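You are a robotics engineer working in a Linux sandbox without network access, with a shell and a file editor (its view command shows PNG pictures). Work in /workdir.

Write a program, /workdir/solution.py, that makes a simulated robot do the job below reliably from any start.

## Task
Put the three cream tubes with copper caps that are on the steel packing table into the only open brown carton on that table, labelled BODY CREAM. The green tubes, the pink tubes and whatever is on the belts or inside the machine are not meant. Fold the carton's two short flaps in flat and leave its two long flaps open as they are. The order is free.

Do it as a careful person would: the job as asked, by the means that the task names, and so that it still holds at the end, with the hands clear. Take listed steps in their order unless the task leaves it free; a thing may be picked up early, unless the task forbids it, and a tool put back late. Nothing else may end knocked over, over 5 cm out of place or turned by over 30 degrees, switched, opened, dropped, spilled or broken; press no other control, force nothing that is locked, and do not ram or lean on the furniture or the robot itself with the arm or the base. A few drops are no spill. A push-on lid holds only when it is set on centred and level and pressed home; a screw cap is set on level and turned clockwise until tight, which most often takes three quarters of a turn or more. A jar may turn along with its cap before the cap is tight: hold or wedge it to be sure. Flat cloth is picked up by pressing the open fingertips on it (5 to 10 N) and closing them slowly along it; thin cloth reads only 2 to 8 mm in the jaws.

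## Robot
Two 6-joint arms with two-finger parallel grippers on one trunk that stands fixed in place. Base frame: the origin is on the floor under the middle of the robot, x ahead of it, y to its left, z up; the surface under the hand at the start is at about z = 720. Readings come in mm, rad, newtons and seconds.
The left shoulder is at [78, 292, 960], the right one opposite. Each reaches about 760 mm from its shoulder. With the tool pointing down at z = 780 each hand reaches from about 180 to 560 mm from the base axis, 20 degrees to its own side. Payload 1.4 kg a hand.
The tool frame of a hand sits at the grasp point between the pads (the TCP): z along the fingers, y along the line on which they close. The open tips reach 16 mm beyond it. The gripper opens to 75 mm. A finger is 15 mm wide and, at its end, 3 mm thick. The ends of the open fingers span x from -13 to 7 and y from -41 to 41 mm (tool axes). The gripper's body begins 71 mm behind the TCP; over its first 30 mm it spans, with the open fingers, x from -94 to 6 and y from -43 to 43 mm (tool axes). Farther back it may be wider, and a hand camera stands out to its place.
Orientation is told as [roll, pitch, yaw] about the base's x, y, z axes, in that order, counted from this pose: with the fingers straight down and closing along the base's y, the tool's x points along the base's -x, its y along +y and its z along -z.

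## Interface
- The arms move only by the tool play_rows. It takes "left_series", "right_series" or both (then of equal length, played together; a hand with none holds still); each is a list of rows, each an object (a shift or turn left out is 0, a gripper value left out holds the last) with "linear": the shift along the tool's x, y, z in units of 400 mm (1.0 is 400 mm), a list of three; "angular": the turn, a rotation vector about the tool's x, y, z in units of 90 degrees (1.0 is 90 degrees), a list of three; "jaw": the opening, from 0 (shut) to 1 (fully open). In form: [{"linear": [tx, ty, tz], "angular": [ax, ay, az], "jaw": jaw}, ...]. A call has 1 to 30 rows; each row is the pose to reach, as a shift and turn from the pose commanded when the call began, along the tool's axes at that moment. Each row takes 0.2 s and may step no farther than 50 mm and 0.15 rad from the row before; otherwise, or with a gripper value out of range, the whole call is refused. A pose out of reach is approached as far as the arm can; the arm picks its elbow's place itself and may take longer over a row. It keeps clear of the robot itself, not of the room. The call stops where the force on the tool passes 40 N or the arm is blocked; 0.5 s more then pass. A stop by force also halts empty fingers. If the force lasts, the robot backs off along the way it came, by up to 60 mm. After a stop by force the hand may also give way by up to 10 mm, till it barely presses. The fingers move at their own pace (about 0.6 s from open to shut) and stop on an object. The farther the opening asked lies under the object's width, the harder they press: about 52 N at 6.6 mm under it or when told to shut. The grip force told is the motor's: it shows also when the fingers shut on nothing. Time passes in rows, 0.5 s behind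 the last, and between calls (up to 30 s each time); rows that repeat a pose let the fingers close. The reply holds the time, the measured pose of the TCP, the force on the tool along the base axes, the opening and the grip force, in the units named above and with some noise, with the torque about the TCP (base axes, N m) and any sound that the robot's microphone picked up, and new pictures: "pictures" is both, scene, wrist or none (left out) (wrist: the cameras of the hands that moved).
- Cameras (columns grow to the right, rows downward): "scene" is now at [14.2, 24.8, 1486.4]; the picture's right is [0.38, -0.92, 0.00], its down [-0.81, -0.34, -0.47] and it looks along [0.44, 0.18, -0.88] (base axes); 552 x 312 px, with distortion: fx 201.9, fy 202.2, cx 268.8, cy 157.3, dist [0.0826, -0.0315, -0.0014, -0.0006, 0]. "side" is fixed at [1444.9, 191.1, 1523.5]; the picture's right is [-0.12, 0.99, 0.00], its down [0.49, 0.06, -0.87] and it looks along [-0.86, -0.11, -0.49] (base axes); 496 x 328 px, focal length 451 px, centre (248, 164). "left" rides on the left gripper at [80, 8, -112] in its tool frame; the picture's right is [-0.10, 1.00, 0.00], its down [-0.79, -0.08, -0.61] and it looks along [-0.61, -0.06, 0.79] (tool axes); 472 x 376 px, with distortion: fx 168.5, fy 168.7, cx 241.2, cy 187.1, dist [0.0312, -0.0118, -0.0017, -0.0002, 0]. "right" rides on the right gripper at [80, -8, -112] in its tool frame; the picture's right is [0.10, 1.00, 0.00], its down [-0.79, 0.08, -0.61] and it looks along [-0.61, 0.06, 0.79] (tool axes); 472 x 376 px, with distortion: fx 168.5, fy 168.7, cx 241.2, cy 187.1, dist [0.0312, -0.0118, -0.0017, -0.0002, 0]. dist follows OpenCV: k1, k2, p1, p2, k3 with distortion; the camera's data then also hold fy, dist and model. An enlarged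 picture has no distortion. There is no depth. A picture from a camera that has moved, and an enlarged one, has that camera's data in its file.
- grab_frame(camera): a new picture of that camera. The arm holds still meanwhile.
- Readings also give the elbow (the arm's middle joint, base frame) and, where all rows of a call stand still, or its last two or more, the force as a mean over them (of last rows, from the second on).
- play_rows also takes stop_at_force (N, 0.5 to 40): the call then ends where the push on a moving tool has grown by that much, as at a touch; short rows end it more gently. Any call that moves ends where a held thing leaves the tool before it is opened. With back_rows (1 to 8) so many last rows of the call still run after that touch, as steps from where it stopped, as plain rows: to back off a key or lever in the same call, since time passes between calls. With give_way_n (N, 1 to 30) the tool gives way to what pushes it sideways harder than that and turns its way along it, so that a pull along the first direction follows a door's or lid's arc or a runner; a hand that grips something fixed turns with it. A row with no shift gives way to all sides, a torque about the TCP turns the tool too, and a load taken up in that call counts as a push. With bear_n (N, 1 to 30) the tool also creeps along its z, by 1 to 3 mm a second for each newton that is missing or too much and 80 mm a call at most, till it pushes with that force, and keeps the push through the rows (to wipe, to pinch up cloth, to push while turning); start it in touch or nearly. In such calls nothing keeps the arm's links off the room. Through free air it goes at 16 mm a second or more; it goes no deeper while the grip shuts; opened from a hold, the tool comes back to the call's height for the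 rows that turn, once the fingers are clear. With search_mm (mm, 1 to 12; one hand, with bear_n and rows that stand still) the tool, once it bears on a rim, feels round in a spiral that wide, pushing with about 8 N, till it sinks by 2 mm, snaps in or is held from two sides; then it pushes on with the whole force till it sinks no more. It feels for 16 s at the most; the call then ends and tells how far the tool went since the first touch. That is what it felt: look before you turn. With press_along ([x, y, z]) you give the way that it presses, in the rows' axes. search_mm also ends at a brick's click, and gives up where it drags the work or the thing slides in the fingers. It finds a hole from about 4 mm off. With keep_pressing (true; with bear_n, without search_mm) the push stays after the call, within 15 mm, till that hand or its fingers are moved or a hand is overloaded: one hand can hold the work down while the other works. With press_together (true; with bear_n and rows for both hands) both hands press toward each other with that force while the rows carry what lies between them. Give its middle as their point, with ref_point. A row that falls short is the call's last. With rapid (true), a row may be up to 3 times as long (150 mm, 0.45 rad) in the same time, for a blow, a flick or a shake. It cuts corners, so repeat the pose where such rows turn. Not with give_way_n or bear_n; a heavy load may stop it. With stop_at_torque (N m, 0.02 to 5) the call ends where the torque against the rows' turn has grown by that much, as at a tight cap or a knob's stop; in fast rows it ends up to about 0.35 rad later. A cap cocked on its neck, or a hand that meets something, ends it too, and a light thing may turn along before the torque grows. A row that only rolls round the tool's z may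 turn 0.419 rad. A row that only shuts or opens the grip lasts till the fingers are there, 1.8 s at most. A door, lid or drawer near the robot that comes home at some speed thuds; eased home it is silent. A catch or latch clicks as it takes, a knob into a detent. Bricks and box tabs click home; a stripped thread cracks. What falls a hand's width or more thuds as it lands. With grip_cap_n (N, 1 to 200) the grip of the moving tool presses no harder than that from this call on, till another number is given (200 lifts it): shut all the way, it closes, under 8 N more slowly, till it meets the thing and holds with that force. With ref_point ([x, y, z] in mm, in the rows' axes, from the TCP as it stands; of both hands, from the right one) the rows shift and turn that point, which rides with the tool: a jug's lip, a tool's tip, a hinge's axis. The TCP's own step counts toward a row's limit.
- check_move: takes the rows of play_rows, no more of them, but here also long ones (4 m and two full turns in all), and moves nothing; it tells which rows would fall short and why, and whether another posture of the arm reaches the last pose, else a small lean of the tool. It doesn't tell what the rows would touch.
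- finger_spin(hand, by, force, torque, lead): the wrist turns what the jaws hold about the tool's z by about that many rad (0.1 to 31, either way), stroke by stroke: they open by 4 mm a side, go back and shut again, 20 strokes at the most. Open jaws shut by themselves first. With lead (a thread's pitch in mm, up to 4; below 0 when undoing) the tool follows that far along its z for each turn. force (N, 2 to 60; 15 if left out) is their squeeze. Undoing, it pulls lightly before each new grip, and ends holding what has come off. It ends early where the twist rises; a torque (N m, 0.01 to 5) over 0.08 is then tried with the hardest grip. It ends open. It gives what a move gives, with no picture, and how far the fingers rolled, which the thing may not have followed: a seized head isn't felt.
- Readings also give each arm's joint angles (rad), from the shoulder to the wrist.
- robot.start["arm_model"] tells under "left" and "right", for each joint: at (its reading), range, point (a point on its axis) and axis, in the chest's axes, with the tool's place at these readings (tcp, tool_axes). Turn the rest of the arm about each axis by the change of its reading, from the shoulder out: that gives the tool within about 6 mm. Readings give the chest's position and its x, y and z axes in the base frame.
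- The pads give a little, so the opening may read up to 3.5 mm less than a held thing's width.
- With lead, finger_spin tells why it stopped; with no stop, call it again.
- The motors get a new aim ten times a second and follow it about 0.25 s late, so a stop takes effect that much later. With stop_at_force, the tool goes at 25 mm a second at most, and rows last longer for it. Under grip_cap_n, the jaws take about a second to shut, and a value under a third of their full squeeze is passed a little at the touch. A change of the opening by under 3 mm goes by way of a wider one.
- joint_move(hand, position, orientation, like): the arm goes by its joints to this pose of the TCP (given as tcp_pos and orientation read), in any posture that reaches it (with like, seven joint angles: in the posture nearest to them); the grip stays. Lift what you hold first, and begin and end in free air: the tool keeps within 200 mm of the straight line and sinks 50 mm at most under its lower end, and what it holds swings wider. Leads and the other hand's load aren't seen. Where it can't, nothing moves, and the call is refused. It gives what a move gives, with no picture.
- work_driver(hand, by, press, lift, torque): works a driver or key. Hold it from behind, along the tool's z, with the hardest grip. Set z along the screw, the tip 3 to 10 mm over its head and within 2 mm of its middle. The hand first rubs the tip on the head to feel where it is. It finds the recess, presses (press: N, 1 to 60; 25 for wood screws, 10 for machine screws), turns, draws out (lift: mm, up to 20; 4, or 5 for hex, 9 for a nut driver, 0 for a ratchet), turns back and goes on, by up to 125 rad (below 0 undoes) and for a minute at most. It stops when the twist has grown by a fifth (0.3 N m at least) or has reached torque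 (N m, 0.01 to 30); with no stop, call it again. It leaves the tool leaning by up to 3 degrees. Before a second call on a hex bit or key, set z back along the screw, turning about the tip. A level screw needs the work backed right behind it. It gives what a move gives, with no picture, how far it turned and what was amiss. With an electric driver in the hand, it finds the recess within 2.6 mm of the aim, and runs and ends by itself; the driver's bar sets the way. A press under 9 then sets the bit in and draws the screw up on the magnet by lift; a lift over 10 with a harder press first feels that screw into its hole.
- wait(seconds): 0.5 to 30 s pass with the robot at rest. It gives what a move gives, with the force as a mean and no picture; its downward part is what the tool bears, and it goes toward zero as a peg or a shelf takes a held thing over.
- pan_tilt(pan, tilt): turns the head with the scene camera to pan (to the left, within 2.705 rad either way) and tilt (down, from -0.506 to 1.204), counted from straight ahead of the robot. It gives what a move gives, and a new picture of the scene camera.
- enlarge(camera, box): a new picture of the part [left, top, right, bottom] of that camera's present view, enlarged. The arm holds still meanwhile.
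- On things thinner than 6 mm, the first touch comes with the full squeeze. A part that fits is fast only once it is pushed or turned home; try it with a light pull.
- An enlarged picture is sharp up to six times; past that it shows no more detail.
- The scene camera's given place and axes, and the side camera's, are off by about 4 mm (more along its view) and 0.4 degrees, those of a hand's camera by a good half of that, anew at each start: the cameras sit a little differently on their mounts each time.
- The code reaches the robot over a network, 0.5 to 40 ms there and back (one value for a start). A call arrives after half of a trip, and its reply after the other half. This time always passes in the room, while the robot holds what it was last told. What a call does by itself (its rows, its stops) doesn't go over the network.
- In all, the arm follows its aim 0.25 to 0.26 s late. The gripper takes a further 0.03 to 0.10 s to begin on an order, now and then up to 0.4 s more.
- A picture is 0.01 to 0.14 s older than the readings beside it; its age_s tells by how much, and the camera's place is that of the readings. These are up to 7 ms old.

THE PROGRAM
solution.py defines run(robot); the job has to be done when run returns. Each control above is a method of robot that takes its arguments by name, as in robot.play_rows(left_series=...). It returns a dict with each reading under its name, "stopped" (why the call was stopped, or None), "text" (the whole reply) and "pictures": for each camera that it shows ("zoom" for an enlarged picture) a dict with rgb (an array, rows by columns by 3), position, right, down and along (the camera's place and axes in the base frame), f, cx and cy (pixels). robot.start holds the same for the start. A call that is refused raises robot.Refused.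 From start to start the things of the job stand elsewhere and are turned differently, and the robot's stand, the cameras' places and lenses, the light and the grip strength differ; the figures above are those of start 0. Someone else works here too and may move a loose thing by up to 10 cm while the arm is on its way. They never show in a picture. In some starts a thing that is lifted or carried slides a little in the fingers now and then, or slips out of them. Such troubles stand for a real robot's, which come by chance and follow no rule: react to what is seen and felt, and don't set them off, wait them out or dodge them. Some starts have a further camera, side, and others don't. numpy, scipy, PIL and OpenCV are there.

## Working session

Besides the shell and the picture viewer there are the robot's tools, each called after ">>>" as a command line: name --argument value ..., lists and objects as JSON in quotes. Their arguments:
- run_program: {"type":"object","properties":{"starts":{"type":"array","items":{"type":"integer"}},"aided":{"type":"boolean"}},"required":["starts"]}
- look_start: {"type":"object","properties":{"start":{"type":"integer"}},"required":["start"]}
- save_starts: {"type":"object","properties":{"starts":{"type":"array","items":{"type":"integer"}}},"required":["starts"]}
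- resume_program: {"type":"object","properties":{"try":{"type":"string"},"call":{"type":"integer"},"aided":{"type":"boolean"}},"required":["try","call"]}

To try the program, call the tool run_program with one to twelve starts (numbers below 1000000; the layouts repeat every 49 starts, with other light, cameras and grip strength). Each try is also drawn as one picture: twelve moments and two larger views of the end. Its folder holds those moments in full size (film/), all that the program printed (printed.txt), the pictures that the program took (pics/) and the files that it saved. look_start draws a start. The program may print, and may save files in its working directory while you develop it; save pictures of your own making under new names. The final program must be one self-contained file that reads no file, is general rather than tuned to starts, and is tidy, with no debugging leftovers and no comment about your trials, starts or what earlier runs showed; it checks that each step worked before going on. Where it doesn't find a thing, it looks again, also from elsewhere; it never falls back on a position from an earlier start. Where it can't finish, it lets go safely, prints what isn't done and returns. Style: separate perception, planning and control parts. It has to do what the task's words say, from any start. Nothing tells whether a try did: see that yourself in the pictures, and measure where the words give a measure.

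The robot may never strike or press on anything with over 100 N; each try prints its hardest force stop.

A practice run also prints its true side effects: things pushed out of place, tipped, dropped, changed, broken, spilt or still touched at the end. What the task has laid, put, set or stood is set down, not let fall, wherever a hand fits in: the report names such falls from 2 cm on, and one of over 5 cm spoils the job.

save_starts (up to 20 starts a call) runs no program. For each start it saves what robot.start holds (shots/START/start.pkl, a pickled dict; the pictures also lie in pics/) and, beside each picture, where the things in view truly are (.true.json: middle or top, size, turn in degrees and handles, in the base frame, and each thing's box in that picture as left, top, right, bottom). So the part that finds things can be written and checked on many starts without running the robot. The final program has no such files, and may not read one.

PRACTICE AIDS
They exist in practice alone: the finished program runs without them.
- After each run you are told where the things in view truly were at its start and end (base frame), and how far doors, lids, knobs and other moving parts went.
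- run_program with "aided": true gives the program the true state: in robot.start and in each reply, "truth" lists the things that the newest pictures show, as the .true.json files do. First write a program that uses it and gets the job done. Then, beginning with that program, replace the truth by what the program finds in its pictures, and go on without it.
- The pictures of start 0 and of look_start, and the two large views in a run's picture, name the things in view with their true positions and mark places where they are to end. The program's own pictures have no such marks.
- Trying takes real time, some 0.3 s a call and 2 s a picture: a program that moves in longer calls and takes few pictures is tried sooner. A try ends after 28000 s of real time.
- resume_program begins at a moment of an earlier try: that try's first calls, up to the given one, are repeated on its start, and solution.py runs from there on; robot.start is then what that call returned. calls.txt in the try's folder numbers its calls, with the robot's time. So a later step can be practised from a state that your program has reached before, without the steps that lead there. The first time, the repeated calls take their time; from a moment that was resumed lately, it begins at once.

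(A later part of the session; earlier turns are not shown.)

```bash
cd /workdir && sed -n 1,420p solution.py
```

```text
"""Packs the three cream tubes into the open carton and folds its two short flaps in flat."""

from collections import Counter
from dataclasses import dataclass, replace

import cv2
import numpy as np
from scipy.spatial.transform import Rotation


# ======================================================================================
# Geometry: poses, shapes and a small optimiser (mm and rad, base frame)
# ======================================================================================

UP = np.array([0.0, 0.0, 1.0])
TOOL_DOWN = np.diag([-1.0, 1.0, -1.0])
LEVER = 100.0  # a turn counts as the way that it moves a point this far from its axis
TABLE_Z = 720.0


def unit(v):
    return v / np.maximum(np.linalg.norm(v, axis=-1, keepdims=True), 1e-9)


def dot(a, b):
    return np.sum(a * b, axis=-1)


def wrap(angle):
    return (angle + np.pi) % (2 * np.pi) - np.pi


def excess(value):
    return np.maximum(value, 0.0)


def vector(x, y, z):
    return np.stack(np.broadcast_arrays(x, y, z), axis=-1).astype(float)


def rotation(turn):
    turn = np.array(turn, float)
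    return Rotation.from_rotvec(turn.reshape(-1, 3)).as_matrix().reshape(turn.shape + (3,))


def turn_of(matrix):
    return Rotation.from_matrix(matrix.reshape(-1, 3, 3)).as_rotvec().reshape(matrix.shape[:-1])


def about(axis, angle):
    return rotation(np.multiply.outer(angle, np.eye(3)["xyz".index(axis)]))


def flat(*parts):
    """Joins residuals that share their first axis."""
    return np.concatenate([np.reshape(part, (len(part), -1)) for part in parts], axis=1)


class Pose:
    """One rigid pose or an array of them."""

    def __init__(self, p, R):
        p, R = np.asarray(p, float), np.asarray(R, float)
        shape = np.broadcast_shapes(p.shape[:-1], R.shape[:-2])
        self.p, self.R = np.broadcast_to(p, shape + (3,)), np.broadcast_to(R, shape + (3, 3))

    def __getitem__(self, index):
        return Pose(self.p[index], self.R[index])

    def __len__(self):
        return len(self.p)

    def __matmul__(self, other):
        return Pose(self.p + dot(self.R, other.p[..., None, :]), self.R @ other.R)

    def inverse(self):
        back = np.swapaxes(self.R, -1, -2)
        return Pose(-dot(back, self.p[..., None, :]), back)

    def outward(self, points):
        return points @ np.swapaxes(self.R, -1, -2) + self.p[..., None, :]

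    def inward(self, points):
        return (points - self.p[..., None, :]) @ self.R

    def shifted(self, shift):
        return Pose(self.p + shift, self.R)

    def moved(self, step):
        """Shifted by step[:3] and turned about its own origin by step[3:] / LEVER."""
        return Pose(self.p + step[..., :3], rotation(step[..., 3:] / LEVER) @ self.R)

    def step_to(self, other):
        turn = turn_of(other.R @ np.swapaxes(self.R, -1, -2))
        return np.concatenate([other.p - self.p, LEVER * turn], axis=-1)

    def toward(self, other, share):
        return self.moved(np.asarray(share)[..., None] * self.step_to(other))

    def heading(self):
        return np.arctan2(self.R[..., 1, 0], self.R[..., 0, 0])

    @staticmethod
    def stack(poses, axis=0):
        shape = np.broadcast_shapes(*(pose.p.shape[:-1] for pose in poses))
        return Pose(np.stack([np.broadcast_to(pose.p, shape + (3,)) for pose in poses], axis),
                    np.stack([np.broadcast_to(pose.R, shape + (3, 3)) for pose in poses], axis))


def minimise(residuals, x, iterations=40):
    """Damped least squares; residuals maps a batch of parameter rows to rows of residuals."""
    x = np.array(x, float)
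    eye, probe, damping = np.eye(len(x)), 0.02, 0.1
    for _ in range(iterations):
        r = residuals(np.vstack([x, x + probe * eye]))
        cost, slope = r[0] @ r[0], (r[1:] - r[0]) / probe
        normal, gradient = slope @ slope.T, slope @ r[0]
        dampings = damping * np.array([0.02, 0.2, 1.0, 6.0, 50.0, 600.0])
        trials = np.array([x - np.linalg.solve(normal + d * eye, gradient) for d in dampings])
        costs = np.sum(residuals(trials) ** 2, axis=1)
        best = np.argmin(costs)
        if costs[best] >= cost:
            break
        x, damping, gain, cost = trials[best], max(dampings[best], 1e-4), cost - costs[best], costs[best]
        if gain < 3e-4 * cost:
            break
    return x, cost


class Tube:
    """The tube's shape. Its x axis runs from the crimp to the cap, y along the crimp."""

    HALF_LENGTH, SHOULDER, CAP_RADIUS, RADIUS, HALF_CRIMP = 84.0, 61.0, 17.0, 18.5, 28.0
    REST_HEIGHT, REST_PITCH = 10.8, np.radians(7.2)

    @classmethod
    def section(cls, x):
        """Half width and half thickness at x."""
        knots = [-cls.HALF_LENGTH, cls.SHOULDER - 1, cls.SHOULDER + 1]
        return (np.interp(x, knots, [cls.HALF_CRIMP, cls.RADIUS, cls.CAP_RADIUS]),
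                np.interp(x, knots, [1.0, cls.RADIUS, cls.CAP_RADIUS]))

    @classmethod
    def surface(cls, rings=7, around=8):
        x = np.linspace(-cls.HALF_LENGTH, cls.HALF_LENGTH, rings)[:, None]
        angle = np.arange(around) * 2 * np.pi / around
        wide, thick = cls.section(x)
        return vector(x, wide * np.cos(angle), thick * np.sin(angle)).reshape(-1, 3)

    @classmethod
    def lying(cls, x, y, heading, support=TABLE_Z):
        return Pose(vector(x, y, support + cls.REST_HEIGHT), about("z", heading) @ about("y", -cls.REST_PITCH))

    @classmethod
    def distance(cls, pose, points):
        local = pose.inward(points)
        wide, thick = cls.section(local[..., 0])
        across = np.hypot(excess(np.abs(local[..., 1]) - wide + thick), local[..., 2]) - thick
        return np.maximum(across, np.abs(local[..., 0]) - cls.HALF_LENGTH)

    @classmethod
    def overlap(cls, pose, other):
        """The share of a lying tube's length that runs through another's footprint."""
        x, y, _ = other.inward(pose.outward(vector(np.linspace(-cls.HALF_LENGTH, cls.HALF_LENGTH, 21), 0, 0))).T
        return np.mean((np.abs(x) < cls.HALF_LENGTH) & (np.abs(y) < cls.section(x)[0]))


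class Carton:
    """The open carton. A flap's angle is 0 when it stands upright and 90 degrees when it lies folded in flat."""

    SHORT_SIDES, LONG_SIDES = (0, 1), (2, 3)  # by the flaps that they bear
    OUTWARD = np.array([[1.0, 0, 0], [-1, 0, 0], [0, 1, 0], [0, -1, 0]])
    HINGE_OUT = np.array([93.6, 93.6, 69.6, 69.6])
    HINGE_UP = np.array([111.4, 111.4, 114.6, 114.6])
    HALF_FLAP = np.array([64.3, 64.3, 93.0, 93.0])
    FLAP, BOARD, FLOOR, HEIGHT = 67.8, 2.6, 6.0, 113.0
    HALF_INSIDE = np.array([92.0, 68.0])
    FLOOR_Z, RIM_Z = TABLE_Z + FLOOR, TABLE_Z + HEIGHT
    OPEN = np.radians(-35.0)

    def __init__(self, x, y, heading, flaps=(OPEN,) * 4):
        self.x, self.y, self.heading, self.flaps = x, y, heading, np.array(flaps, float)
        self.pose = Pose(vector(x, y, TABLE_Z), about("z", heading))

    def with_flap(self, side, angle):
        return Carton(self.x, self.y, self.heading, np.where(np.arange(4) == side, angle, self.flaps))

    def flap_frame(self, side, angle):
        """At the hinge's middle: x out of the outer face, y along the hinge, z toward the free edge."""
        out = self.OUTWARD[side]
        upright = np.column_stack([out, np.cross(UP, out), UP])
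        hinge = self.HINGE_OUT[side] * out + self.HINGE_UP[side] * UP
        return self.pose @ Pose(hinge, upright @ about("y", -np.asarray(angle)))

    def side_distance(self, side, points, angle=None):
        """Distance to a wall and its flap, the room under the flap counted as solid."""
        angle = self.flaps[side] if angle is None else angle
        local, out, half = self.pose.inward(points), self.OUTWARD[side], self.BOARD / 2
        r, z = local @ out - self.HINGE_OUT[side], local[..., 2] - self.HINGE_UP[side]
        tip_r, tip_z = -self.FLAP * np.sin(angle), self.FLAP * np.cos(angle)
        beside = np.maximum(min(tip_r, 0) - r, r - max(tip_r, 0)) - half
        above = np.maximum(z - max(tip_z, 0), np.sign(angle) * (r * np.cos(angle) + z * np.sin(angle))) - half
        beyond = np.abs(local @ np.cross(UP, out)) - self.HALF_FLAP[side]
        return np.maximum(np.maximum(beside, above), beyond)

    def holds(self, points, margin=0.0):
        return np.all(np.abs(self.pose.inward(points)[..., :2]) < self.HALF_INSIDE + margin, axis=-1)


class Hand:
    """The outline of gripper and camera, in the tool frame."""

    FULL_OPENING = 75.0
    TIP, CAMERA = np.array([2.0, 0.0, 16.0]), np.array([80.0, 0.0, -112.0])
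    FINGER_EDGE = np.array([(8, 16), (-4, 16), (-17, 2), (-30, -12), (-50, -33), (-70, -46), (-94, -52), (-94, -70),
                            (-44, -62), (8, -70), (8, -55), (8, -33), (8, -12), (8, 2)], float)

    @classmethod
    def fingers(cls, opening):
        x, z = cls.FINGER_EDGE.T
        outer = opening / 2 + np.interp(z, [-55, -12, 16], [26, 7, 3])
        return np.vstack([vector(x, outer, z), vector(x, -outer, z)])

    @classmethod
    def parts(cls, opening):
        """Convex parts that together cover the hand in its own camera's picture."""
        x, z = cls.FINGER_EDGE.T
        outer, inner = cls.fingers(opening)[:len(x)], vector(x, opening / 2, z)
        pieces = [np.vstack([outer[chosen], inner[chosen]]) for chosen in (z > -13, z < -11)]
        body = [(x, y, z) for x in (-94, 8) for y in (-45, 45) for z in (-58, -90)] + [(-15, 0, -145)]
        return pieces + [piece * [1, -1, 1] for piece in pieces] + [np.array(body, float)]

    @classmethod
    def outline(cls, opening):
        ring = np.arange(8) * np.pi / 4
        body = [(x, y, z) for x in (-94, -44, 6) for y in (-43, 43) for z in (-71, -87)]
        body += [(-94, y, -107) for y in (-15, 15)]
        camera = [(x, y, z) for x, z in ((72, -121), (88, -137), (104, -121), (90, -105)) for y in (-20, 20)]
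        camera += [(x, 0, -116) for x in range(0, 72, 14)]
        motor = [vector(-44 + 29 * np.cos(ring), 29 * np.sin(ring), z) for z in (-115, -145)]
        return np.vstack([cls.fingers(opening), body, camera] + motor)


# ======================================================================================
# Perception: finding the carton and the tubes, and fitting their outlines to pictures
# ======================================================================================

CREAM, COPPER, BROWN = range(3)


def ramp(value, low, high):
    return np.clip((value - low) / (high - low), 0.0, 1.0)


def sample(image, pixels):
    """Reads an image between its pixels; 0 outside of it."""
    grid = np.clip(pixels, -9, 9999).astype(np.float32).reshape(-1, pixels.shape[-2], 2)
    return cv2.remap(image, grid, None, cv2.INTER_LINEAR).reshape(pixels.shape[:-1] + image.shape[2:])


class View:
    """A picture with its camera. A hand's camera is given with the tool's reading and the bias of it."""

    def __init__(self, picture, tool=None, bias=np.zeros(6)):
        left, _, right = np.linalg.svd(np.column_stack([picture["right"], picture["down"], picture["along"]]))
        camera = Pose(picture["position"], left @ right)
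        self.carrier, self.bias = camera if tool is None else tool, bias
        self.mount = self.carrier.inverse() @ camera
        self.focal = np.array([picture["f"], picture.get("fy", picture["f"])])
        self.centre, self.distortion = np.array([picture["cx"], picture["cy"]]), picture.get("dist", np.zeros(5))
        self._read_colours(np.asarray(picture["rgb"], np.float32))
        self.clear = np.ones(self.stuff.shape[:2], np.float32)

    @staticmethod
    def _balance_white(rgb):
        """Undoes the camera's cast. The coolest colour that fills much of the picture is taken as grey."""
        lit = rgb[::3, ::3].reshape(-1, 3) + 1
        shares = lit / lit.sum(-1, keepdims=True)
        warm = shares[:, 0] - shares[:, 2]
        usable = (lit.min(-1) > 30) & (warm > -0.22)
        if not usable.any():
            return rgb
        neutral = np.percentile(warm[usable], 12, method="nearest")
        for _ in range(4):
            grey = usable & (np.abs(warm - neutral) < 0.05)
            neutral = np.median(warm[grey])
        return rgb / (3 * np.average(shares[grey], axis=0, weights=lit[grey, 1])).astype(np.float32)

    @staticmethod
    def _tint(rgb, grey):
        """How much warmer each pixel is than steel of its brightness, with the washing out of highlights undone.

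        The steel's own colour is fitted as a cast of the camera plus one of the light, which fades toward white."""
        level, warmth = rgb.mean(-1), rgb[..., 0] - rgb[..., 2]
        room = np.maximum(1 - level / max(1.03 * np.percentile(level, 99.8), 235.0), 0.03)
        casts = np.dstack([level, -250 * room * np.log(room)])
        known, seen, weight = casts[grey][::7], warmth[grey][::7], 1.0
        damping = (30 * len(known) ** 0.5 + 1) * np.eye(2)
        for _ in range(12):
            weighted = known * np.reshape(weight, (-1, 1))
            cast = np.linalg.solve(weighted.T @ known + damping, weighted.T @ seen)
            weight = 1 / (1 + ((seen - known @ cast) / 2) ** 2)
        return (warmth - casts @ cast) / (3 * casts[..., 1] + 30)

    def _read_colours(self, rgb):
        """Rates each pixel as cream, copper and cardboard."""
        rgb = self._balance_white(cv2.GaussianBlur(rgb, (0, 0), 0.7))
        total = rgb.sum(-1) + 30
        warm, red = (rgb[..., 0] - rgb[..., 2]) / total, (rgb[..., 0] - rgb[..., 1]) / total
        tint = self._tint(rgb, (rgb.min(-1) > 50) & (np.abs(warm) < 0.05))
        self.brightness, self.warmth = total / 3, (rgb[..., 0] - rgb[..., 2] + 6) / (total - 20)
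        self.stuff = np.dstack([ramp(tint, 0.022, 0.048) * ramp(warm, 0.2, 0.14) * ramp(total, 160, 280),
                                ramp(red, 0.14, 0.2) * ramp(warm - red, 0.0, 0.03),
                                ramp(warm, 0.1, 0.17)]).astype(np.float32)
        self.contrast = np.dstack([np.log(total + 30), 0.3 * np.arcsinh(tint / 0.07) * ramp(total, 60, 200),
                                   2.5 * red]).astype(np.float32)

    def camera(self, shift=0.0):
        return self.carrier.moved(self.bias + shift) @ self.mount

    def project(self, points, shift=0.0):
        local = self.camera(shift).inward(points)
        ahead = local[..., :2] / np.maximum(local[..., 2:], 1.0)
        (k1, k2, p1, p2, k3), (x, y) = self.distortion, np.moveaxis(np.clip(ahead, -2, 2), -1, 0)
        r2 = np.minimum(x * x + y * y, 3.3)
        skew = np.stack([2 * p1 * x * y + p2 * (r2 + 2 * x * x), 2 * p2 * x * y + p1 * (r2 + 2 * y * y)], axis=-1)
        return self.centre + self.focal * (ahead * (1 + r2 * (k1 + r2 * (k2 + r2 * k3)))[..., None] + skew)

    def _silhouette(self, points, margin):
        mask = np.zeros(self.clear.shape, np.uint8)
        hull = cv2.convexHull(np.clip(self.project(points), -3000, 3000).round().astype(np.int32))
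        cv2.fillConvexPoly(mask, hull, 1)
        return cv2.polylines(mask, [hull], True, 1, 2 * margin) > 0

    def hide_hand(self, opening):
        """Marks the dark pixels about where the camera's own hand must be as blocking the view."""
        tool = self.carrier.moved(self.bias)
        zone = np.any([self._silhouette(tool.outward(part), 6) for part in Hand.parts(opening)], axis=0)
        dark = self.brightness < np.where(self.stuff[..., BROWN] < 0.5, 110, 45)
        self.clear[cv2.dilate((zone & dark).astype(np.uint8), np.ones((3, 3))) > 0] = 0

    def hide_held(self, hold):
        self.clear[self._silhouette((self.carrier.moved(self.bias) @ hold).outward(Tube.surface()), 4)] = 0

    def box_around(self, points, margin=1.15):
        pixels = self.project(points)
        middle, half = (pixels.max(0) + pixels.min(0)) / 2, margin * np.ptp(pixels, axis=0) / 2
        box = np.clip([middle - half, middle + half], 0, np.array(self.clear.shape[::-1]) - 1)
        return [int(round(value)) for value in box.ravel()]


@dataclass
class Outline:
    """Points on the visible edges of a model. locate gives their pixels for rows of parameters."""

    locate: object
    inward: np.ndarray
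    stuff: np.ndarray

    def evidence(self, view, pixels, reach):
        """How well each place across each edge looks like that edge, and whether it is in view."""
        across = np.arange(-reach - 3, reach + 4)[:, None] * self.inward[:, None]
        along = np.arange(-2, 3)[:, None, None, None] * (self.inward[:, None, ::-1] * [1, -1])
        places = pixels[:, None] + across + along
        contrast, clear = sample(view.contrast, places).mean(0), sample(view.clear, places).min(0)
        stuffs = sample(view.stuff, places).mean(0)
        stuff = stuffs[np.arange(len(pixels)), :, self.stuff]
        step = np.linalg.norm(contrast[:, 2:] - contrast[:, :-2], axis=-1)
        ridge = step[:, 2:-2] / np.maximum(np.maximum(step[:, :-4], step[:, 4:]), step[:, 2:-2] + 1e-6)
        edge = ramp(step[:, 2:-2], 0.03, 0.16) * ridge ** 2 * (0.75 + 0.25 * ramp(step[:, 2:-2], 0.1, 0.6))
        paler = ramp(contrast[:, 6:, 0] - contrast[:, :-6, 0], 0.04, 0.16) * (1 - stuffs[:, 6:, BROWN])
        own = np.maximum(stuff[:, 6:], 0.7 * paler * (self.stuff == CREAM)[:, None])
        own_ground = np.where(self.stuff == BROWN, 0.25, 0.65)[:, None] * stuff[:, :-6]
        seen = np.minimum(clear[:, 1:-5], clear[:, 5:-1]) > 0.99
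        return edge * (0.2 + 0.8 * own) * (1 - own_ground), seen


@dataclass
class Fit:
    """Fitted parameters, their standard errors, and the share of the visible outline that the picture bears out."""

    x: np.ndarray
    error: np.ndarray
    support: float
    count: int


def fit_outline(view, trace, spread, reach):
    """Finds the parameters, expected within spread of 0, whose outline lies on the picture's edges.

    Many random starts slide down ever sharper blurs of the edge evidence; the best one is polished."""
    spread = np.asarray(spread, float)
    eye, x, random = np.eye(len(spread)), np.zeros(len(spread)), np.random.default_rng(0)
    for reach, starts in ((reach, 160), (max(reach // 3, 5), 40), (4, 1), (3, 1)):
        outline = trace(x * spread)
        if len(outline.stuff) < 8:
            return Fit(x * spread, spread, 0.0, 0)
        pixels = outline.locate((x + 0.01 * np.vstack([0 * x, eye])) * spread)
        slope = dot(pixels[1:] - pixels[0], outline.inward).T / 0.01
        evidence, seen = outline.evidence(view, pixels[0], reach)
        offsets, index = np.arange(-reach, reach + 1), np.arange(len(slope))
        scatter = random.normal(size=(starts, len(x))) * np.linspace(0, 1.4, starts)[:, None]
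        wide = np.sqrt(np.mean((scatter @ slope.T) ** 2, axis=1, keepdims=True))
        tries = x + scatter * np.minimum(1, 0.6 * reach / (wide + 1e-6))

        def lookup(table):
            at = np.clip((tries - x) @ slope.T + reach, 0, 2 * reach - 1e-6)
            low = at.astype(int)
            return table[index, low] + (at - low) * (table[index, low + 1] - table[index, low])

        for blur in np.repeat(np.geomspace(max(reach / 6, 1.2), 1.0, 5), 3):
            kernel = np.exp(-0.5 * ((offsets[:, None] - offsets) / blur) ** 2)
            mass = (evidence * seen) @ kernel + 1e-9
            target = lookup((evidence * seen * offsets) @ kernel / mass) + slope @ x
            weight = lookup(mass ** 2 / (mass ** 2 + 0.5)) / (1.5 + blur) ** 2
            normal = np.swapaxes(slope * weight[..., None], 1, 2) @ slope + eye
            tries = np.linalg.solve(normal, ((weight * target) @ slope)[..., None])[..., 0]
        match = lookup(np.where(seen, np.minimum(mass / 1.3, 1), 0.3))
        best = np.argmax(match.sum(1) - 0.5 * np.sum(tries ** 2, axis=1))
        visible = lookup(seen.astype(float))[best] > 0.5
```

```bash
cd /workdir && sed -n 420,830p solution.py
```

```text
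        visible = lookup(seen.astype(float))[best] > 0.5
        x = tries[best]
    error = np.sqrt(np.diag(np.linalg.inv(normal[best]))) * spread
    return Fit(x * spread, error, match[best, visible].sum() / max(visible.sum(), 1), visible.sum())


# ---- the carton

class CartonModel:
    """The carton as eight plates: four flaps, and four walls that hang from the same hinges."""

    HALF_WIDTH = np.r_[Carton.HALF_FLAP, Carton.HINGE_OUT[::-1]]
    LENGTH = np.r_[[Carton.FLAP] * 4, Carton.HINGE_UP]

    @staticmethod
    def plates(x, y, heading, flaps):
        """The frames of the plates, along a new last axis."""
        carton = Carton(x, y, heading)
        return Pose.stack([carton.flap_frame(side, flaps[..., side]) for side in range(4)]
                          + [carton.flap_frame(side, np.pi) for side in range(4)], axis=np.ndim(x))

    @classmethod
    def of(cls, carton):
        return cls.plates(carton.x, carton.y, carton.heading, carton.flaps)

    @classmethod
    def border(cls):
        """Points round the plates: their plate, their place in its frame, and the way into it."""
        rows = []
        for plate, (half, length) in enumerate(zip(cls.HALF_WIDTH, cls.LENGTH)):
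            ends = ((length, -1, 11), (0, 1, 9)) if plate < 4 else ((length, -1, 5),)
            rows += [(plate, 0, y, z, 0, 0, way) for z, way, n in ends for y in np.linspace(6 - half, half - 6, n)]
            rows += [(plate, 0, way * half, z, 0, -way, 0) for way in (-1, 1)
                     for z in np.linspace(8, length - 6, 6 if plate < 4 else 3)]
        rows = np.array(rows)
        return rows[:, 0].astype(int), rows[:, 1:4], rows[:, 4:]

    @classmethod
    def hidden(cls, plates, eye, points):
        """Whether a plate stands between the eye and each point."""
        start, end = plates.inward(eye[None]), plates.inward(points)
        share = start[..., 0] / (start[..., 0] - end[..., 0] + 1e-9)
        hit = start + share[..., None] * (end - start)
        return np.any((share > 0) & ((1 - share) * np.linalg.norm(points - eye, axis=-1) > 9)
                      & (np.abs(hit[..., 1]) < cls.HALF_WIDTH[:, None] + 2)
                      & (np.abs(2 * hit[..., 2] - cls.LENGTH[:, None]) < cls.LENGTH[:, None] + 4), axis=0)

    @classmethod
    def outline(cls, view, carton, x, flap=None):
        """All visible edges, or those that move with one flap.

        x changes the hand's bias (6), the carton's place and heading (3) and its flaps (4)."""
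        def plates(x):
            return cls.plates(carton.x + x[..., 6], carton.y + x[..., 7], carton.heading + x[..., 8],
                              carton.flaps + x[..., 9:])

        plate, local, inward = cls.border()
        frames, camera = plates(x), view.camera(x[:6])
        local[:, 0] = Carton.BOARD / 2 * np.sign(frames.inward(camera.p[None])[plate, 0, 0])
        points = frames[plate].outward(np.stack([local, local + inward, local + np.cross([1, 0, 0], inward)], axis=1))
        pixels = view.project(points, x[:6])
        normal = unit(pixels[:, 2] - pixels[:, 0])[:, ::-1] * [1, -1]
        normal *= np.sign(dot(normal, pixels[:, 1] - pixels[:, 0]))[:, None]
        end_on = np.abs(dot(unit(points[:, 0] - camera.p), points[:, 2] - points[:, 0])) > 0.96
        keep = (~cls.hidden(frames, camera.p, points[:, 0]) & (flap is None or (plate == flap) & (local[:, 2] > 0))
                & ~end_on & (camera.inward(points[:, 0])[:, 2] > 25)
                & np.all(np.abs(pixels[:, 0] - view.centre) < np.array(view.clear.shape[::-1]) * 0.7, axis=1))

        def locate(x):
            return view.project(plates(x)[:, plate[keep]].outward(local[keep, None])[..., 0, :], x[:, :6])

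        return Outline(locate, normal[keep], np.full(keep.sum(), BROWN))


def flap_evidence(view, carton, side, x):
    """How well each visible point on a flap's moving edges lies on an edge; negative far from any cardboard."""
    outline = CartonModel.outline(view, carton, x, side)
    if len(outline.stuff) == 0:
        return np.zeros(0)
    pixels = outline.locate(x[None])[0]
    evidence, seen = outline.evidence(view, pixels, 2)
    nearby = pixels[:, None] + np.arange(-3, 5)[:, None] * outline.inward[:, None]
    bare = ramp(sample(view.stuff, nearby)[..., BROWN].max(1), 0.3, 0.0)
    return (evidence.max(1) - bare)[seen[:, 2]]


def seek_flap(view, carton, side, x):
    """The flap's angle, if it is not where it was expected and the picture clearly shows it elsewhere."""
    present = flap_evidence(view, carton, side, x)
    if len(present) < 6 or present.mean() > 0.66:
        return None
    best, needed = None, np.sum(present - 0.5) + 2.5
    for angle in np.radians(np.arange(-111, 121, 3)):
        evidence = flap_evidence(view, carton.with_flap(side, angle), side, x)
        score = np.sum(evidence - 0.5) - 1.5 * abs(angle - carton.flaps[side])
        if score > needed and np.sum(evidence - 0.62) > 0:
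            best, needed = angle, score
    return best


def fit_carton(view, carton, bias_spread, pose_spread, flap_spread, reach, sought=()):
    """The carton as the picture shows it, and the fit, whose first six parameters correct the hand's bias.

    The sought flaps may stand anywhere in their hinge's range."""
    spread = np.r_[bias_spread, pose_spread, pose_spread, pose_spread / LEVER, np.broadcast_to(flap_spread, 4)]
    fit = fit_outline(view, lambda x: CartonModel.outline(view, carton, x), spread, reach)
    found = Carton(*(np.array([carton.x, carton.y, carton.heading]) + fit.x[6:9]), carton.flaps + fit.x[9:])
    expected = carton
    for side in sought if fit.support > 0.35 else ():
        angle = seek_flap(view, found, side, np.r_[fit.x[:6], np.zeros(7)])
        if angle is not None:
            carton = carton.with_flap(side, angle)
    if carton is not expected:
        return fit_carton(view, carton, bias_spread, pose_spread, flap_spread, reach)
    return found, fit


def carton_candidates(view, like, count=6):
    """Places at which the open carton's flaps would lie on cardboard and be edged by something else."""
    x, y = np.meshgrid(np.arange(230, 760, 10.0), np.arange(-420, 480, 10.0))
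    brown = cv2.GaussianBlur(view.stuff[..., BROWN], (0, 0), 1.5)
    edges = sum(np.linalg.norm(cv2.Sobel(view.contrast, -1, *way), axis=-1) for way in ((1, 0), (0, 1)))
    edges = cv2.GaussianBlur(ramp(edges, 0.3, 1.0), (0, 0), 2.0)
    middles = vector(x, y, TABLE_Z).reshape(-1, 3)
    ring = vector([60, -60, 0, 0], [0, 0, 60, -60], Carton.HEIGHT)
    middles = middles[sample(brown, view.project(middles[:, None] + ring)).mean(1) > 0.6]
    plate, local, inward = CartonModel.border()
    found = []
    for heading in like.heading + np.arange(-15, 15) * np.pi / 30 if len(middles) else ():
        frames = CartonModel.plates(0.0, 0.0, heading, like.flaps)[plate[plate < 4]]

        def read(image, inset):
            points = frames.outward((local + inset * inward)[plate < 4, None])[:, 0] - TABLE_Z * UP
            return sample(image, view.project(middles[:, None] + points)).mean(1)

        score = read(brown, 8) - 0.6 * read(brown, -10) + 1.5 * read(edges, 0)
        found += [(score[i], *middles[i, :2], heading) for i in np.argsort(-score)[:count]]
    chosen = []
    for _, *pose in sorted(found, reverse=True):
        if all(np.hypot(pose[0] - other.x, pose[1] - other.y) > 25 or abs(wrap(2 * (pose[2] - other.heading))) > 0.45
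               for other in chosen):
            chosen.append(Carton(*pose, like.flaps))
    return chosen[:count]


def carton_filling(view, carton):
    """The share of the carton's floor, as far as it is in view, that tubes cover."""
    x, y = np.meshgrid(*(np.arange(4 - half, half, 4.0) for half in Carton.HALF_INSIDE))
    points = carton.pose.outward(vector(x, y, Carton.FLOOR + 15).reshape(-1, 3))
    pixels = view.project(points)
    shown = ~CartonModel.hidden(CartonModel.of(carton), view.camera().p, points) & (sample(view.clear, pixels) > 0.99)
    return np.sum(sample(view.warmth, pixels)[shown] < 0.2) / max(shown.sum(), 1)


# ---- the tubes

class TubeModel:
    """The tube as two convex parts, whose silhouettes give its outline."""

    COSINE, SINE = np.cos(np.arange(24) * np.pi / 12), np.sin(np.arange(24) * np.pi / 12)
    BODY = np.vstack([vector(-84.0, 28 * COSINE, 0.8 * SINE), vector(60.0, 18.4 * COSINE, 18.4 * SINE)])
    CAP = np.vstack([vector(63.0, 16.7 * COSINE, 16.7 * SINE), vector(84.3, 16.5 * COSINE, 16.5 * SINE)])

    @classmethod
    def outline(cls, view, pose_of, x, carton=None):
        """x begins with the change of the hand's bias; pose_of gives the tube's pose for rows of such parameters."""
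        pose = pose_of(x[None])[0]
        eye = pose.inward(view.camera(x[:6]).p[None])[0]
        cap_in_front = eye[0] > Tube.SHOULDER
        corners = [view.project(pose.outward(part), x[:6]).astype(np.float32) for part in (cls.BODY, cls.CAP)]
        points, normals, stuff = [], [], []
        for kind, part, count in ((CREAM, cls.BODY, 56), (COPPER, cls.CAP, 28)):
            ring = cv2.convexHull(corners[kind], returnPoints=False)[:, 0]
            ring = np.r_[ring, ring[0]]
            sides = np.diff(corners[kind][ring], axis=0)
            run = np.r_[0, np.cumsum(np.linalg.norm(sides, axis=1))]
            at = np.interp((np.arange(count) + 0.5) / count * run[-1], run, np.arange(len(ring)))
            low, share = at.astype(int), (at % 1)[:, None]
            pixels = corners[kind][ring[low]] + share * sides[low]
            other = cv2.convexHull(corners[1 - kind])
            inside = np.array([cv2.pointPolygonTest(other, pixel.tolist(), True) for pixel in pixels])
            keep = inside < -2.5 if (kind == CREAM) == cap_in_front else np.abs(inside) > (2.5 if kind == CREAM else -1)
            points.append((part[ring[low]] + share * (part[ring[low + 1]] - part[ring[low]]))[keep])
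            normals.append(unit(sides[low])[keep, ::-1] * [-1, 1])
            stuff += [kind] * keep.sum()
        points, normals, stuff = np.vstack(points), np.vstack(normals), np.array(stuff, int)
        if carton:
            shown = ~CartonModel.hidden(CartonModel.of(carton), view.camera(x[:6]).p, pose.outward(points))
            points, normals, stuff = points[shown], normals[shown], stuff[shown]
        return Outline(lambda x: view.project(pose_of(x).outward(points), x[:, :6]), normals, stuff)


def fit_lying_tube(view, tube, carton, bias_spread, pose_spread, reach):
    """A tube on the table as the picture shows it, and the fit."""
    def pose_of(x):
        return Tube.lying(tube.p[0] + x[:, 6], tube.p[1] + x[:, 7], tube.heading() + x[:, 8])

    spread = np.r_[bias_spread, pose_spread, pose_spread, pose_spread / LEVER]
    fit = fit_outline(view, lambda x: TubeModel.outline(view, pose_of, x, carton), spread, reach)
    return pose_of(fit.x[None])[0], fit


def fit_held_tube(view, hold):
    """The tube's pose in the tool frame. It has kept its place, shifted or swivelled between the fingertips.

    The freer explanations have to fit clearly better, as reflections and tubes behind it offer false edges."""
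    grip = Pose(Grasp.PAD, np.eye(3))

    def hold_of(x):
        return grip.moved(x[:, 6:]) @ (grip.inverse() @ hold)

    def pose_of(x):
        return view.carrier.moved(view.bias) @ hold_of(x)

    def trace(x):
        return TubeModel.outline(view, pose_of, x)

    kept = [2, 1.5, 1.5, 4, 2.5, 3], 8, 0.0
    shifted = [7, 2.5, 2.5, 12, 2.5, 8], 30, 0.13
    swivelled = [7, 2.5, 5, 12, 14, 8], 30, 0.3
    fits = [(fit_outline(view, trace, np.r_[np.zeros(6), spread], reach), handicap)
            for spread, reach, handicap in (kept, shifted, swivelled)]
    fit, _ = max(fits, key=lambda pair: pair[0].support - pair[1])
    return hold_of(fit.x[None])[0], fit


def tube_candidates(view, carton, cell=5.0):
    """Tubes on the table, found by sliding a cream and copper footprint over the picture seen from above."""
    x, y = np.meshgrid(np.arange(120, 860, cell), np.arange(-700, 700, cell), indexing="ij")
    ground = vector(x, y, TABLE_Z + 18)
    pixels = view.project(ground)
    seen = sample(view.clear, pixels) > 0.99
    if carton:
        covered = CartonModel.hidden(CartonModel.of(carton), view.camera().p, ground.reshape(-1, 3)).reshape(seen.shape)
        seen &= ~covered & ~carton.holds(ground, 6)
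    stuff = sample(cv2.GaussianBlur(view.stuff, (0, 0), 1.0), pixels)
    cream, copper = (2 * stuff[..., CREAM] - 1) * seen, stuff[..., COPPER] * seen
    coloured, glow = np.minimum(stuff.sum(-1), 1) * seen, sample(view.contrast, pixels)[..., 0]
    patch = vector(*np.meshgrid(*[np.arange(-21, 22) * cell] * 2, indexing="ij"), 0)

    def mean(image, mask):
        return cv2.filter2D(image.astype(np.float32), -1, mask / mask.sum(), borderType=cv2.BORDER_CONSTANT)

    headings, scores = np.arange(36) * np.pi / 18, []
    for heading in headings:
        along, across, _ = np.moveaxis(patch @ about("z", heading), -1, 0)
        outside = np.maximum(np.abs(across) - Tube.section(along)[0], np.abs(along) - Tube.HALF_LENGTH)
        body, cap, around = (outside < -2) & (along < 58), (outside < -2) & (along > 63), (outside > 5) & (outside < 14)
        inner, outer = (mean(glow * seen, mask) / (mean(seen, mask) + 1e-3) for mask in (body, around))
        paler = np.clip((inner - outer) / 0.25, -1, 1) * mean(seen, body) * (mean(seen, around) > 0.2)
        capped = np.minimum(6 * mean(copper, cap), 2 * mean(seen, cap)) - mean(seen, cap)
        scores.append(0.6 * mean(cream, body) + 0.4 * paler + 0.35 * capped - 0.6 * mean(coloured, around))
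    best, score, tubes = np.argmax(scores, axis=0), np.max(scores, axis=0), []
    while score.max() > 0.48 and len(tubes) < 8:
        at = np.unravel_index(np.argmax(score), score.shape)
        tubes.append(Tube.lying(x[at], y[at], headings[best[at]]))
        score[Tube.distance(tubes[-1], ground) < 12] = 0
    return tubes


def find_tubes(view, carton, wanted):
    """The cream tubes with copper caps that lie on the table at wanted places, the surest first."""
    fits = [fit_lying_tube(view, tube, carton, np.zeros(6), 9.0, 12)
            for tube in tube_candidates(view, carton) if wanted(tube.p)]
    return distinct([tube for tube, fit in fits if fit.support > 0.65 and fit.count > 24])


def distinct(tubes):
    """Leaves out each tube that would lie in the place of an earlier one."""
    kept = []
    for tube in tubes:
        if all(Tube.overlap(tube, other) < 0.2 for other in kept):
            kept.append(tube)
    return kept


def find_carton(view, like):
    """The open carton, wherever it stands; like gives its flaps and a heading within a quarter turn."""
    fits = [fit_carton(view, carton, np.zeros(6), 7.0, 0.06, 10) for carton in carton_candidates(view, like)]
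    carton, fit = max(fits, key=lambda pair: pair[1].support * np.sqrt(pair[1].count), default=(None, None))
    return carton if fit and fit.support > 0.5 else None


class Head:
    """The head camera, which overlooks the table while the arms are parked."""

    TILT = 1.0
    SPREAD = np.array([0.0, 0.0, 10.0, 0.0, 0.0, 0.0])  # of the camera's place, only its height shows in a picture
    AREAS = ((-540.0, 560.0), (-700.0, 60.0), (-60.0, 700.0))

    def __init__(self, robot):
        self.robot, self.pan, self.overview = robot, None, None

    def _zoom(self, points, margin):
        reply = self.robot.enlarge(camera="scene", box=self.overview.box_around(points, margin))
        return View(reply["pictures"]["zoom"])

    def table_view(self, area):
        """Turns toward a strip of the table and enlarges it."""
        pan = 0.6 * np.arctan2(np.mean(area), 450)
        if pan != self.pan:
            self.pan, self.overview = pan, View(self.robot.pan_tilt(pan=pan, tilt=self.TILT)["pictures"]["scene"])
        return self._zoom(vector([260, 260, 800], [*area, np.mean(area)], [TABLE_Z, TABLE_Z, TABLE_Z + 100]), 1.0)

    def _measure_carton(self, guess):
        reach = vector([-150, 150, 0, 0], [0, 0, -130, 130], 170.0)
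        view = self._zoom(guess.pose.outward(np.vstack([reach, reach * [0.7, 0.7, 0]])), 1.15)
        carton, fit = fit_carton(view, guess, self.SPREAD, 6.0, 0.07, 16, sought=range(4))
        return carton if fit.support > 0.65 else None

    def locate_carton(self, view, known):
        """Measures the carton in a close view: where it last stood, else where the table view shows it."""
        carton = known and self._measure_carton(known)
        if not carton:
            guess = find_carton(view, known or Carton(0.0, 0.0, 0.0))
            carton = guess and self._measure_carton(guess)
        return carton


# ======================================================================================
# Planning: reach, clearance and the paths for picking, placing and folding
# ======================================================================================

class Kinematics:
    """Closed-form kinematics of one arm: a yaw, three parallel pitch joints and a two-axis wrist."""

    STRETCH_MARGIN, JOINT_MARGIN = 10.0, 0.07
    KNUCKLE = np.array([(94, 30, 0), (94, 21, 21), (94, 21, -21), (94, 0, 30), (94, 0, -30), (65, 30, 0)], float)

    def __init__(self, model, chest):
        used = [i for i, (low, high) in enumerate(model["range"]) if high > low]
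        point, axis = np.array(model["point"])[used] + chest, unit(np.array(model["axis"])[used])
        self.low, self.high = np.array(model["range"])[used].T
        tool = Pose(np.array(model["tcp"]) + chest, np.array(model["tool_axes"]).T)
        wrist = point[5] + axis[5] * dot(point[4] - point[5], axis[5])
        self.wrist = tool.inward(wrist[None])[0]
        self.base = vector(point[0, 0], point[0, 1], point[1, 2])
        out = unit((wrist - self.base) * [1, 1, 0])
        side = np.cross(UP, out)
        chain = np.vstack([point[1:4], wrist]) - self.base
        self.shoulder = chain[0] @ out
        self.upper, self.fore, self.link = np.hypot(np.diff(chain @ out), np.diff(chain[:, 2]))
        knuckle = np.cross(tool.R[:, 2], side)
        self.sign = np.sign(dot(axis, np.array([UP, -side, -side, -side, knuckle, tool.R[:, 2]])))
        self.zero = np.array(model["at"])[used] - self.sign * self._solve(tool)[0]

    def covers(self, point):
        return np.linalg.norm((point - self.base)[:2]) < 740

    def _solve(self, tool):
        wrist = tool.p + tool.R @ self.wrist - self.base
        azimuth = np.arctan2(wrist[..., 1], wrist[..., 0])
        out = vector(np.cos(azimuth), np.sin(azimuth), 0)
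        side, along = np.cross(UP, out), tool.R[..., 2]
        link = np.arctan2(dot(along, out), -along[..., 2]) - np.pi / 2
        r = dot(wrist, out) - self.shoulder - self.link * np.cos(link)
        z = wrist[..., 2] - self.link * np.sin(link)
        span = np.hypot(r, z)
        bend = np.arccos(np.clip((span ** 2 - self.upper ** 2 - self.fore ** 2) / (2 * self.upper * self.fore), -1, 1))
        upper = np.arctan2(z, r) + np.arctan2(self.fore * np.sin(bend), self.upper + self.fore * np.cos(bend))
        knuckle = unit(np.cross(along, side))
        roll = np.arctan2(dot(tool.R[..., 1], knuckle), -dot(tool.R[..., 0], knuckle))
        swing = np.arcsin(np.clip(dot(along, side), -1, 1))
        return np.stack([azimuth, upper, -bend, link - upper + bend, swing, roll], axis=-1), span, knuckle

    def joints(self, tool):
        middle = (self.low + self.high) / 2
        return middle + wrap(self.zero + self.sign * self._solve(tool)[0] - middle)

    def tool(self, joints):
        azimuth, upper, bend, link, swing, roll = np.moveaxis((joints - self.zero) * self.sign, -1, 0)
        pitch = np.cumsum([upper, bend, link], axis=0)
        lengths = np.array([self.upper, self.fore, self.link])
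        r, z = self.shoulder + np.tensordot(lengths, np.cos(pitch), 1), np.tensordot(lengths, np.sin(pitch), 1)
        R = about("z", azimuth) @ about("y", -pitch[2] - np.pi / 2) @ about("x", swing) @ TOOL_DOWN @ about("z", roll)
        return Pose(self.base + vector(r * np.cos(azimuth), r * np.sin(azimuth), z) - R @ self.wrist, R)

    def shortfall(self, tool, spare=0.0):
        """By how much (mm) each pose overstretches the arm or passes a joint's end."""
        joints, room = self.joints(tool), self.JOINT_MARGIN
        stretch = self._solve(tool)[1] + self.STRETCH_MARGIN + spare - (self.upper + self.fore)
        ends = 2 * LEVER * np.maximum(self.low + room - joints, joints - self.high + room)
        return excess(np.concatenate([stretch[..., None], ends], axis=-1))

    def knuckle_points(self, tool):
        """The lower rim of the motor that stands out from the wrist, away from the shoulder."""
        knuckle, along = self._solve(tool)[2], tool.R[..., 2]
        frame = Pose(tool.p + tool.R @ self.wrist, np.stack([knuckle, along, np.cross(knuckle, along)], axis=-1))
        return frame.outward(self.KNUCKLE)


@dataclass
class Slot:
    """A tube's place in the carton: so far beside its middle and above its floor, with the cap toward this end."""

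    lane: float
    lift: float
    cap_end: int
    confirmed: bool = False  # whether a tube was let go of there and then seen in the carton


@dataclass
class Scene:
    """What is known of the table: the carton, the tubes that are still out and the slots of the packed ones."""

    carton: Carton
    loose: list
    packed: list

    def slot(self, lane, cap_end):
        """The slot in a lane, on top of what lies there. Tubes nest better with their caps at opposite ends."""
```

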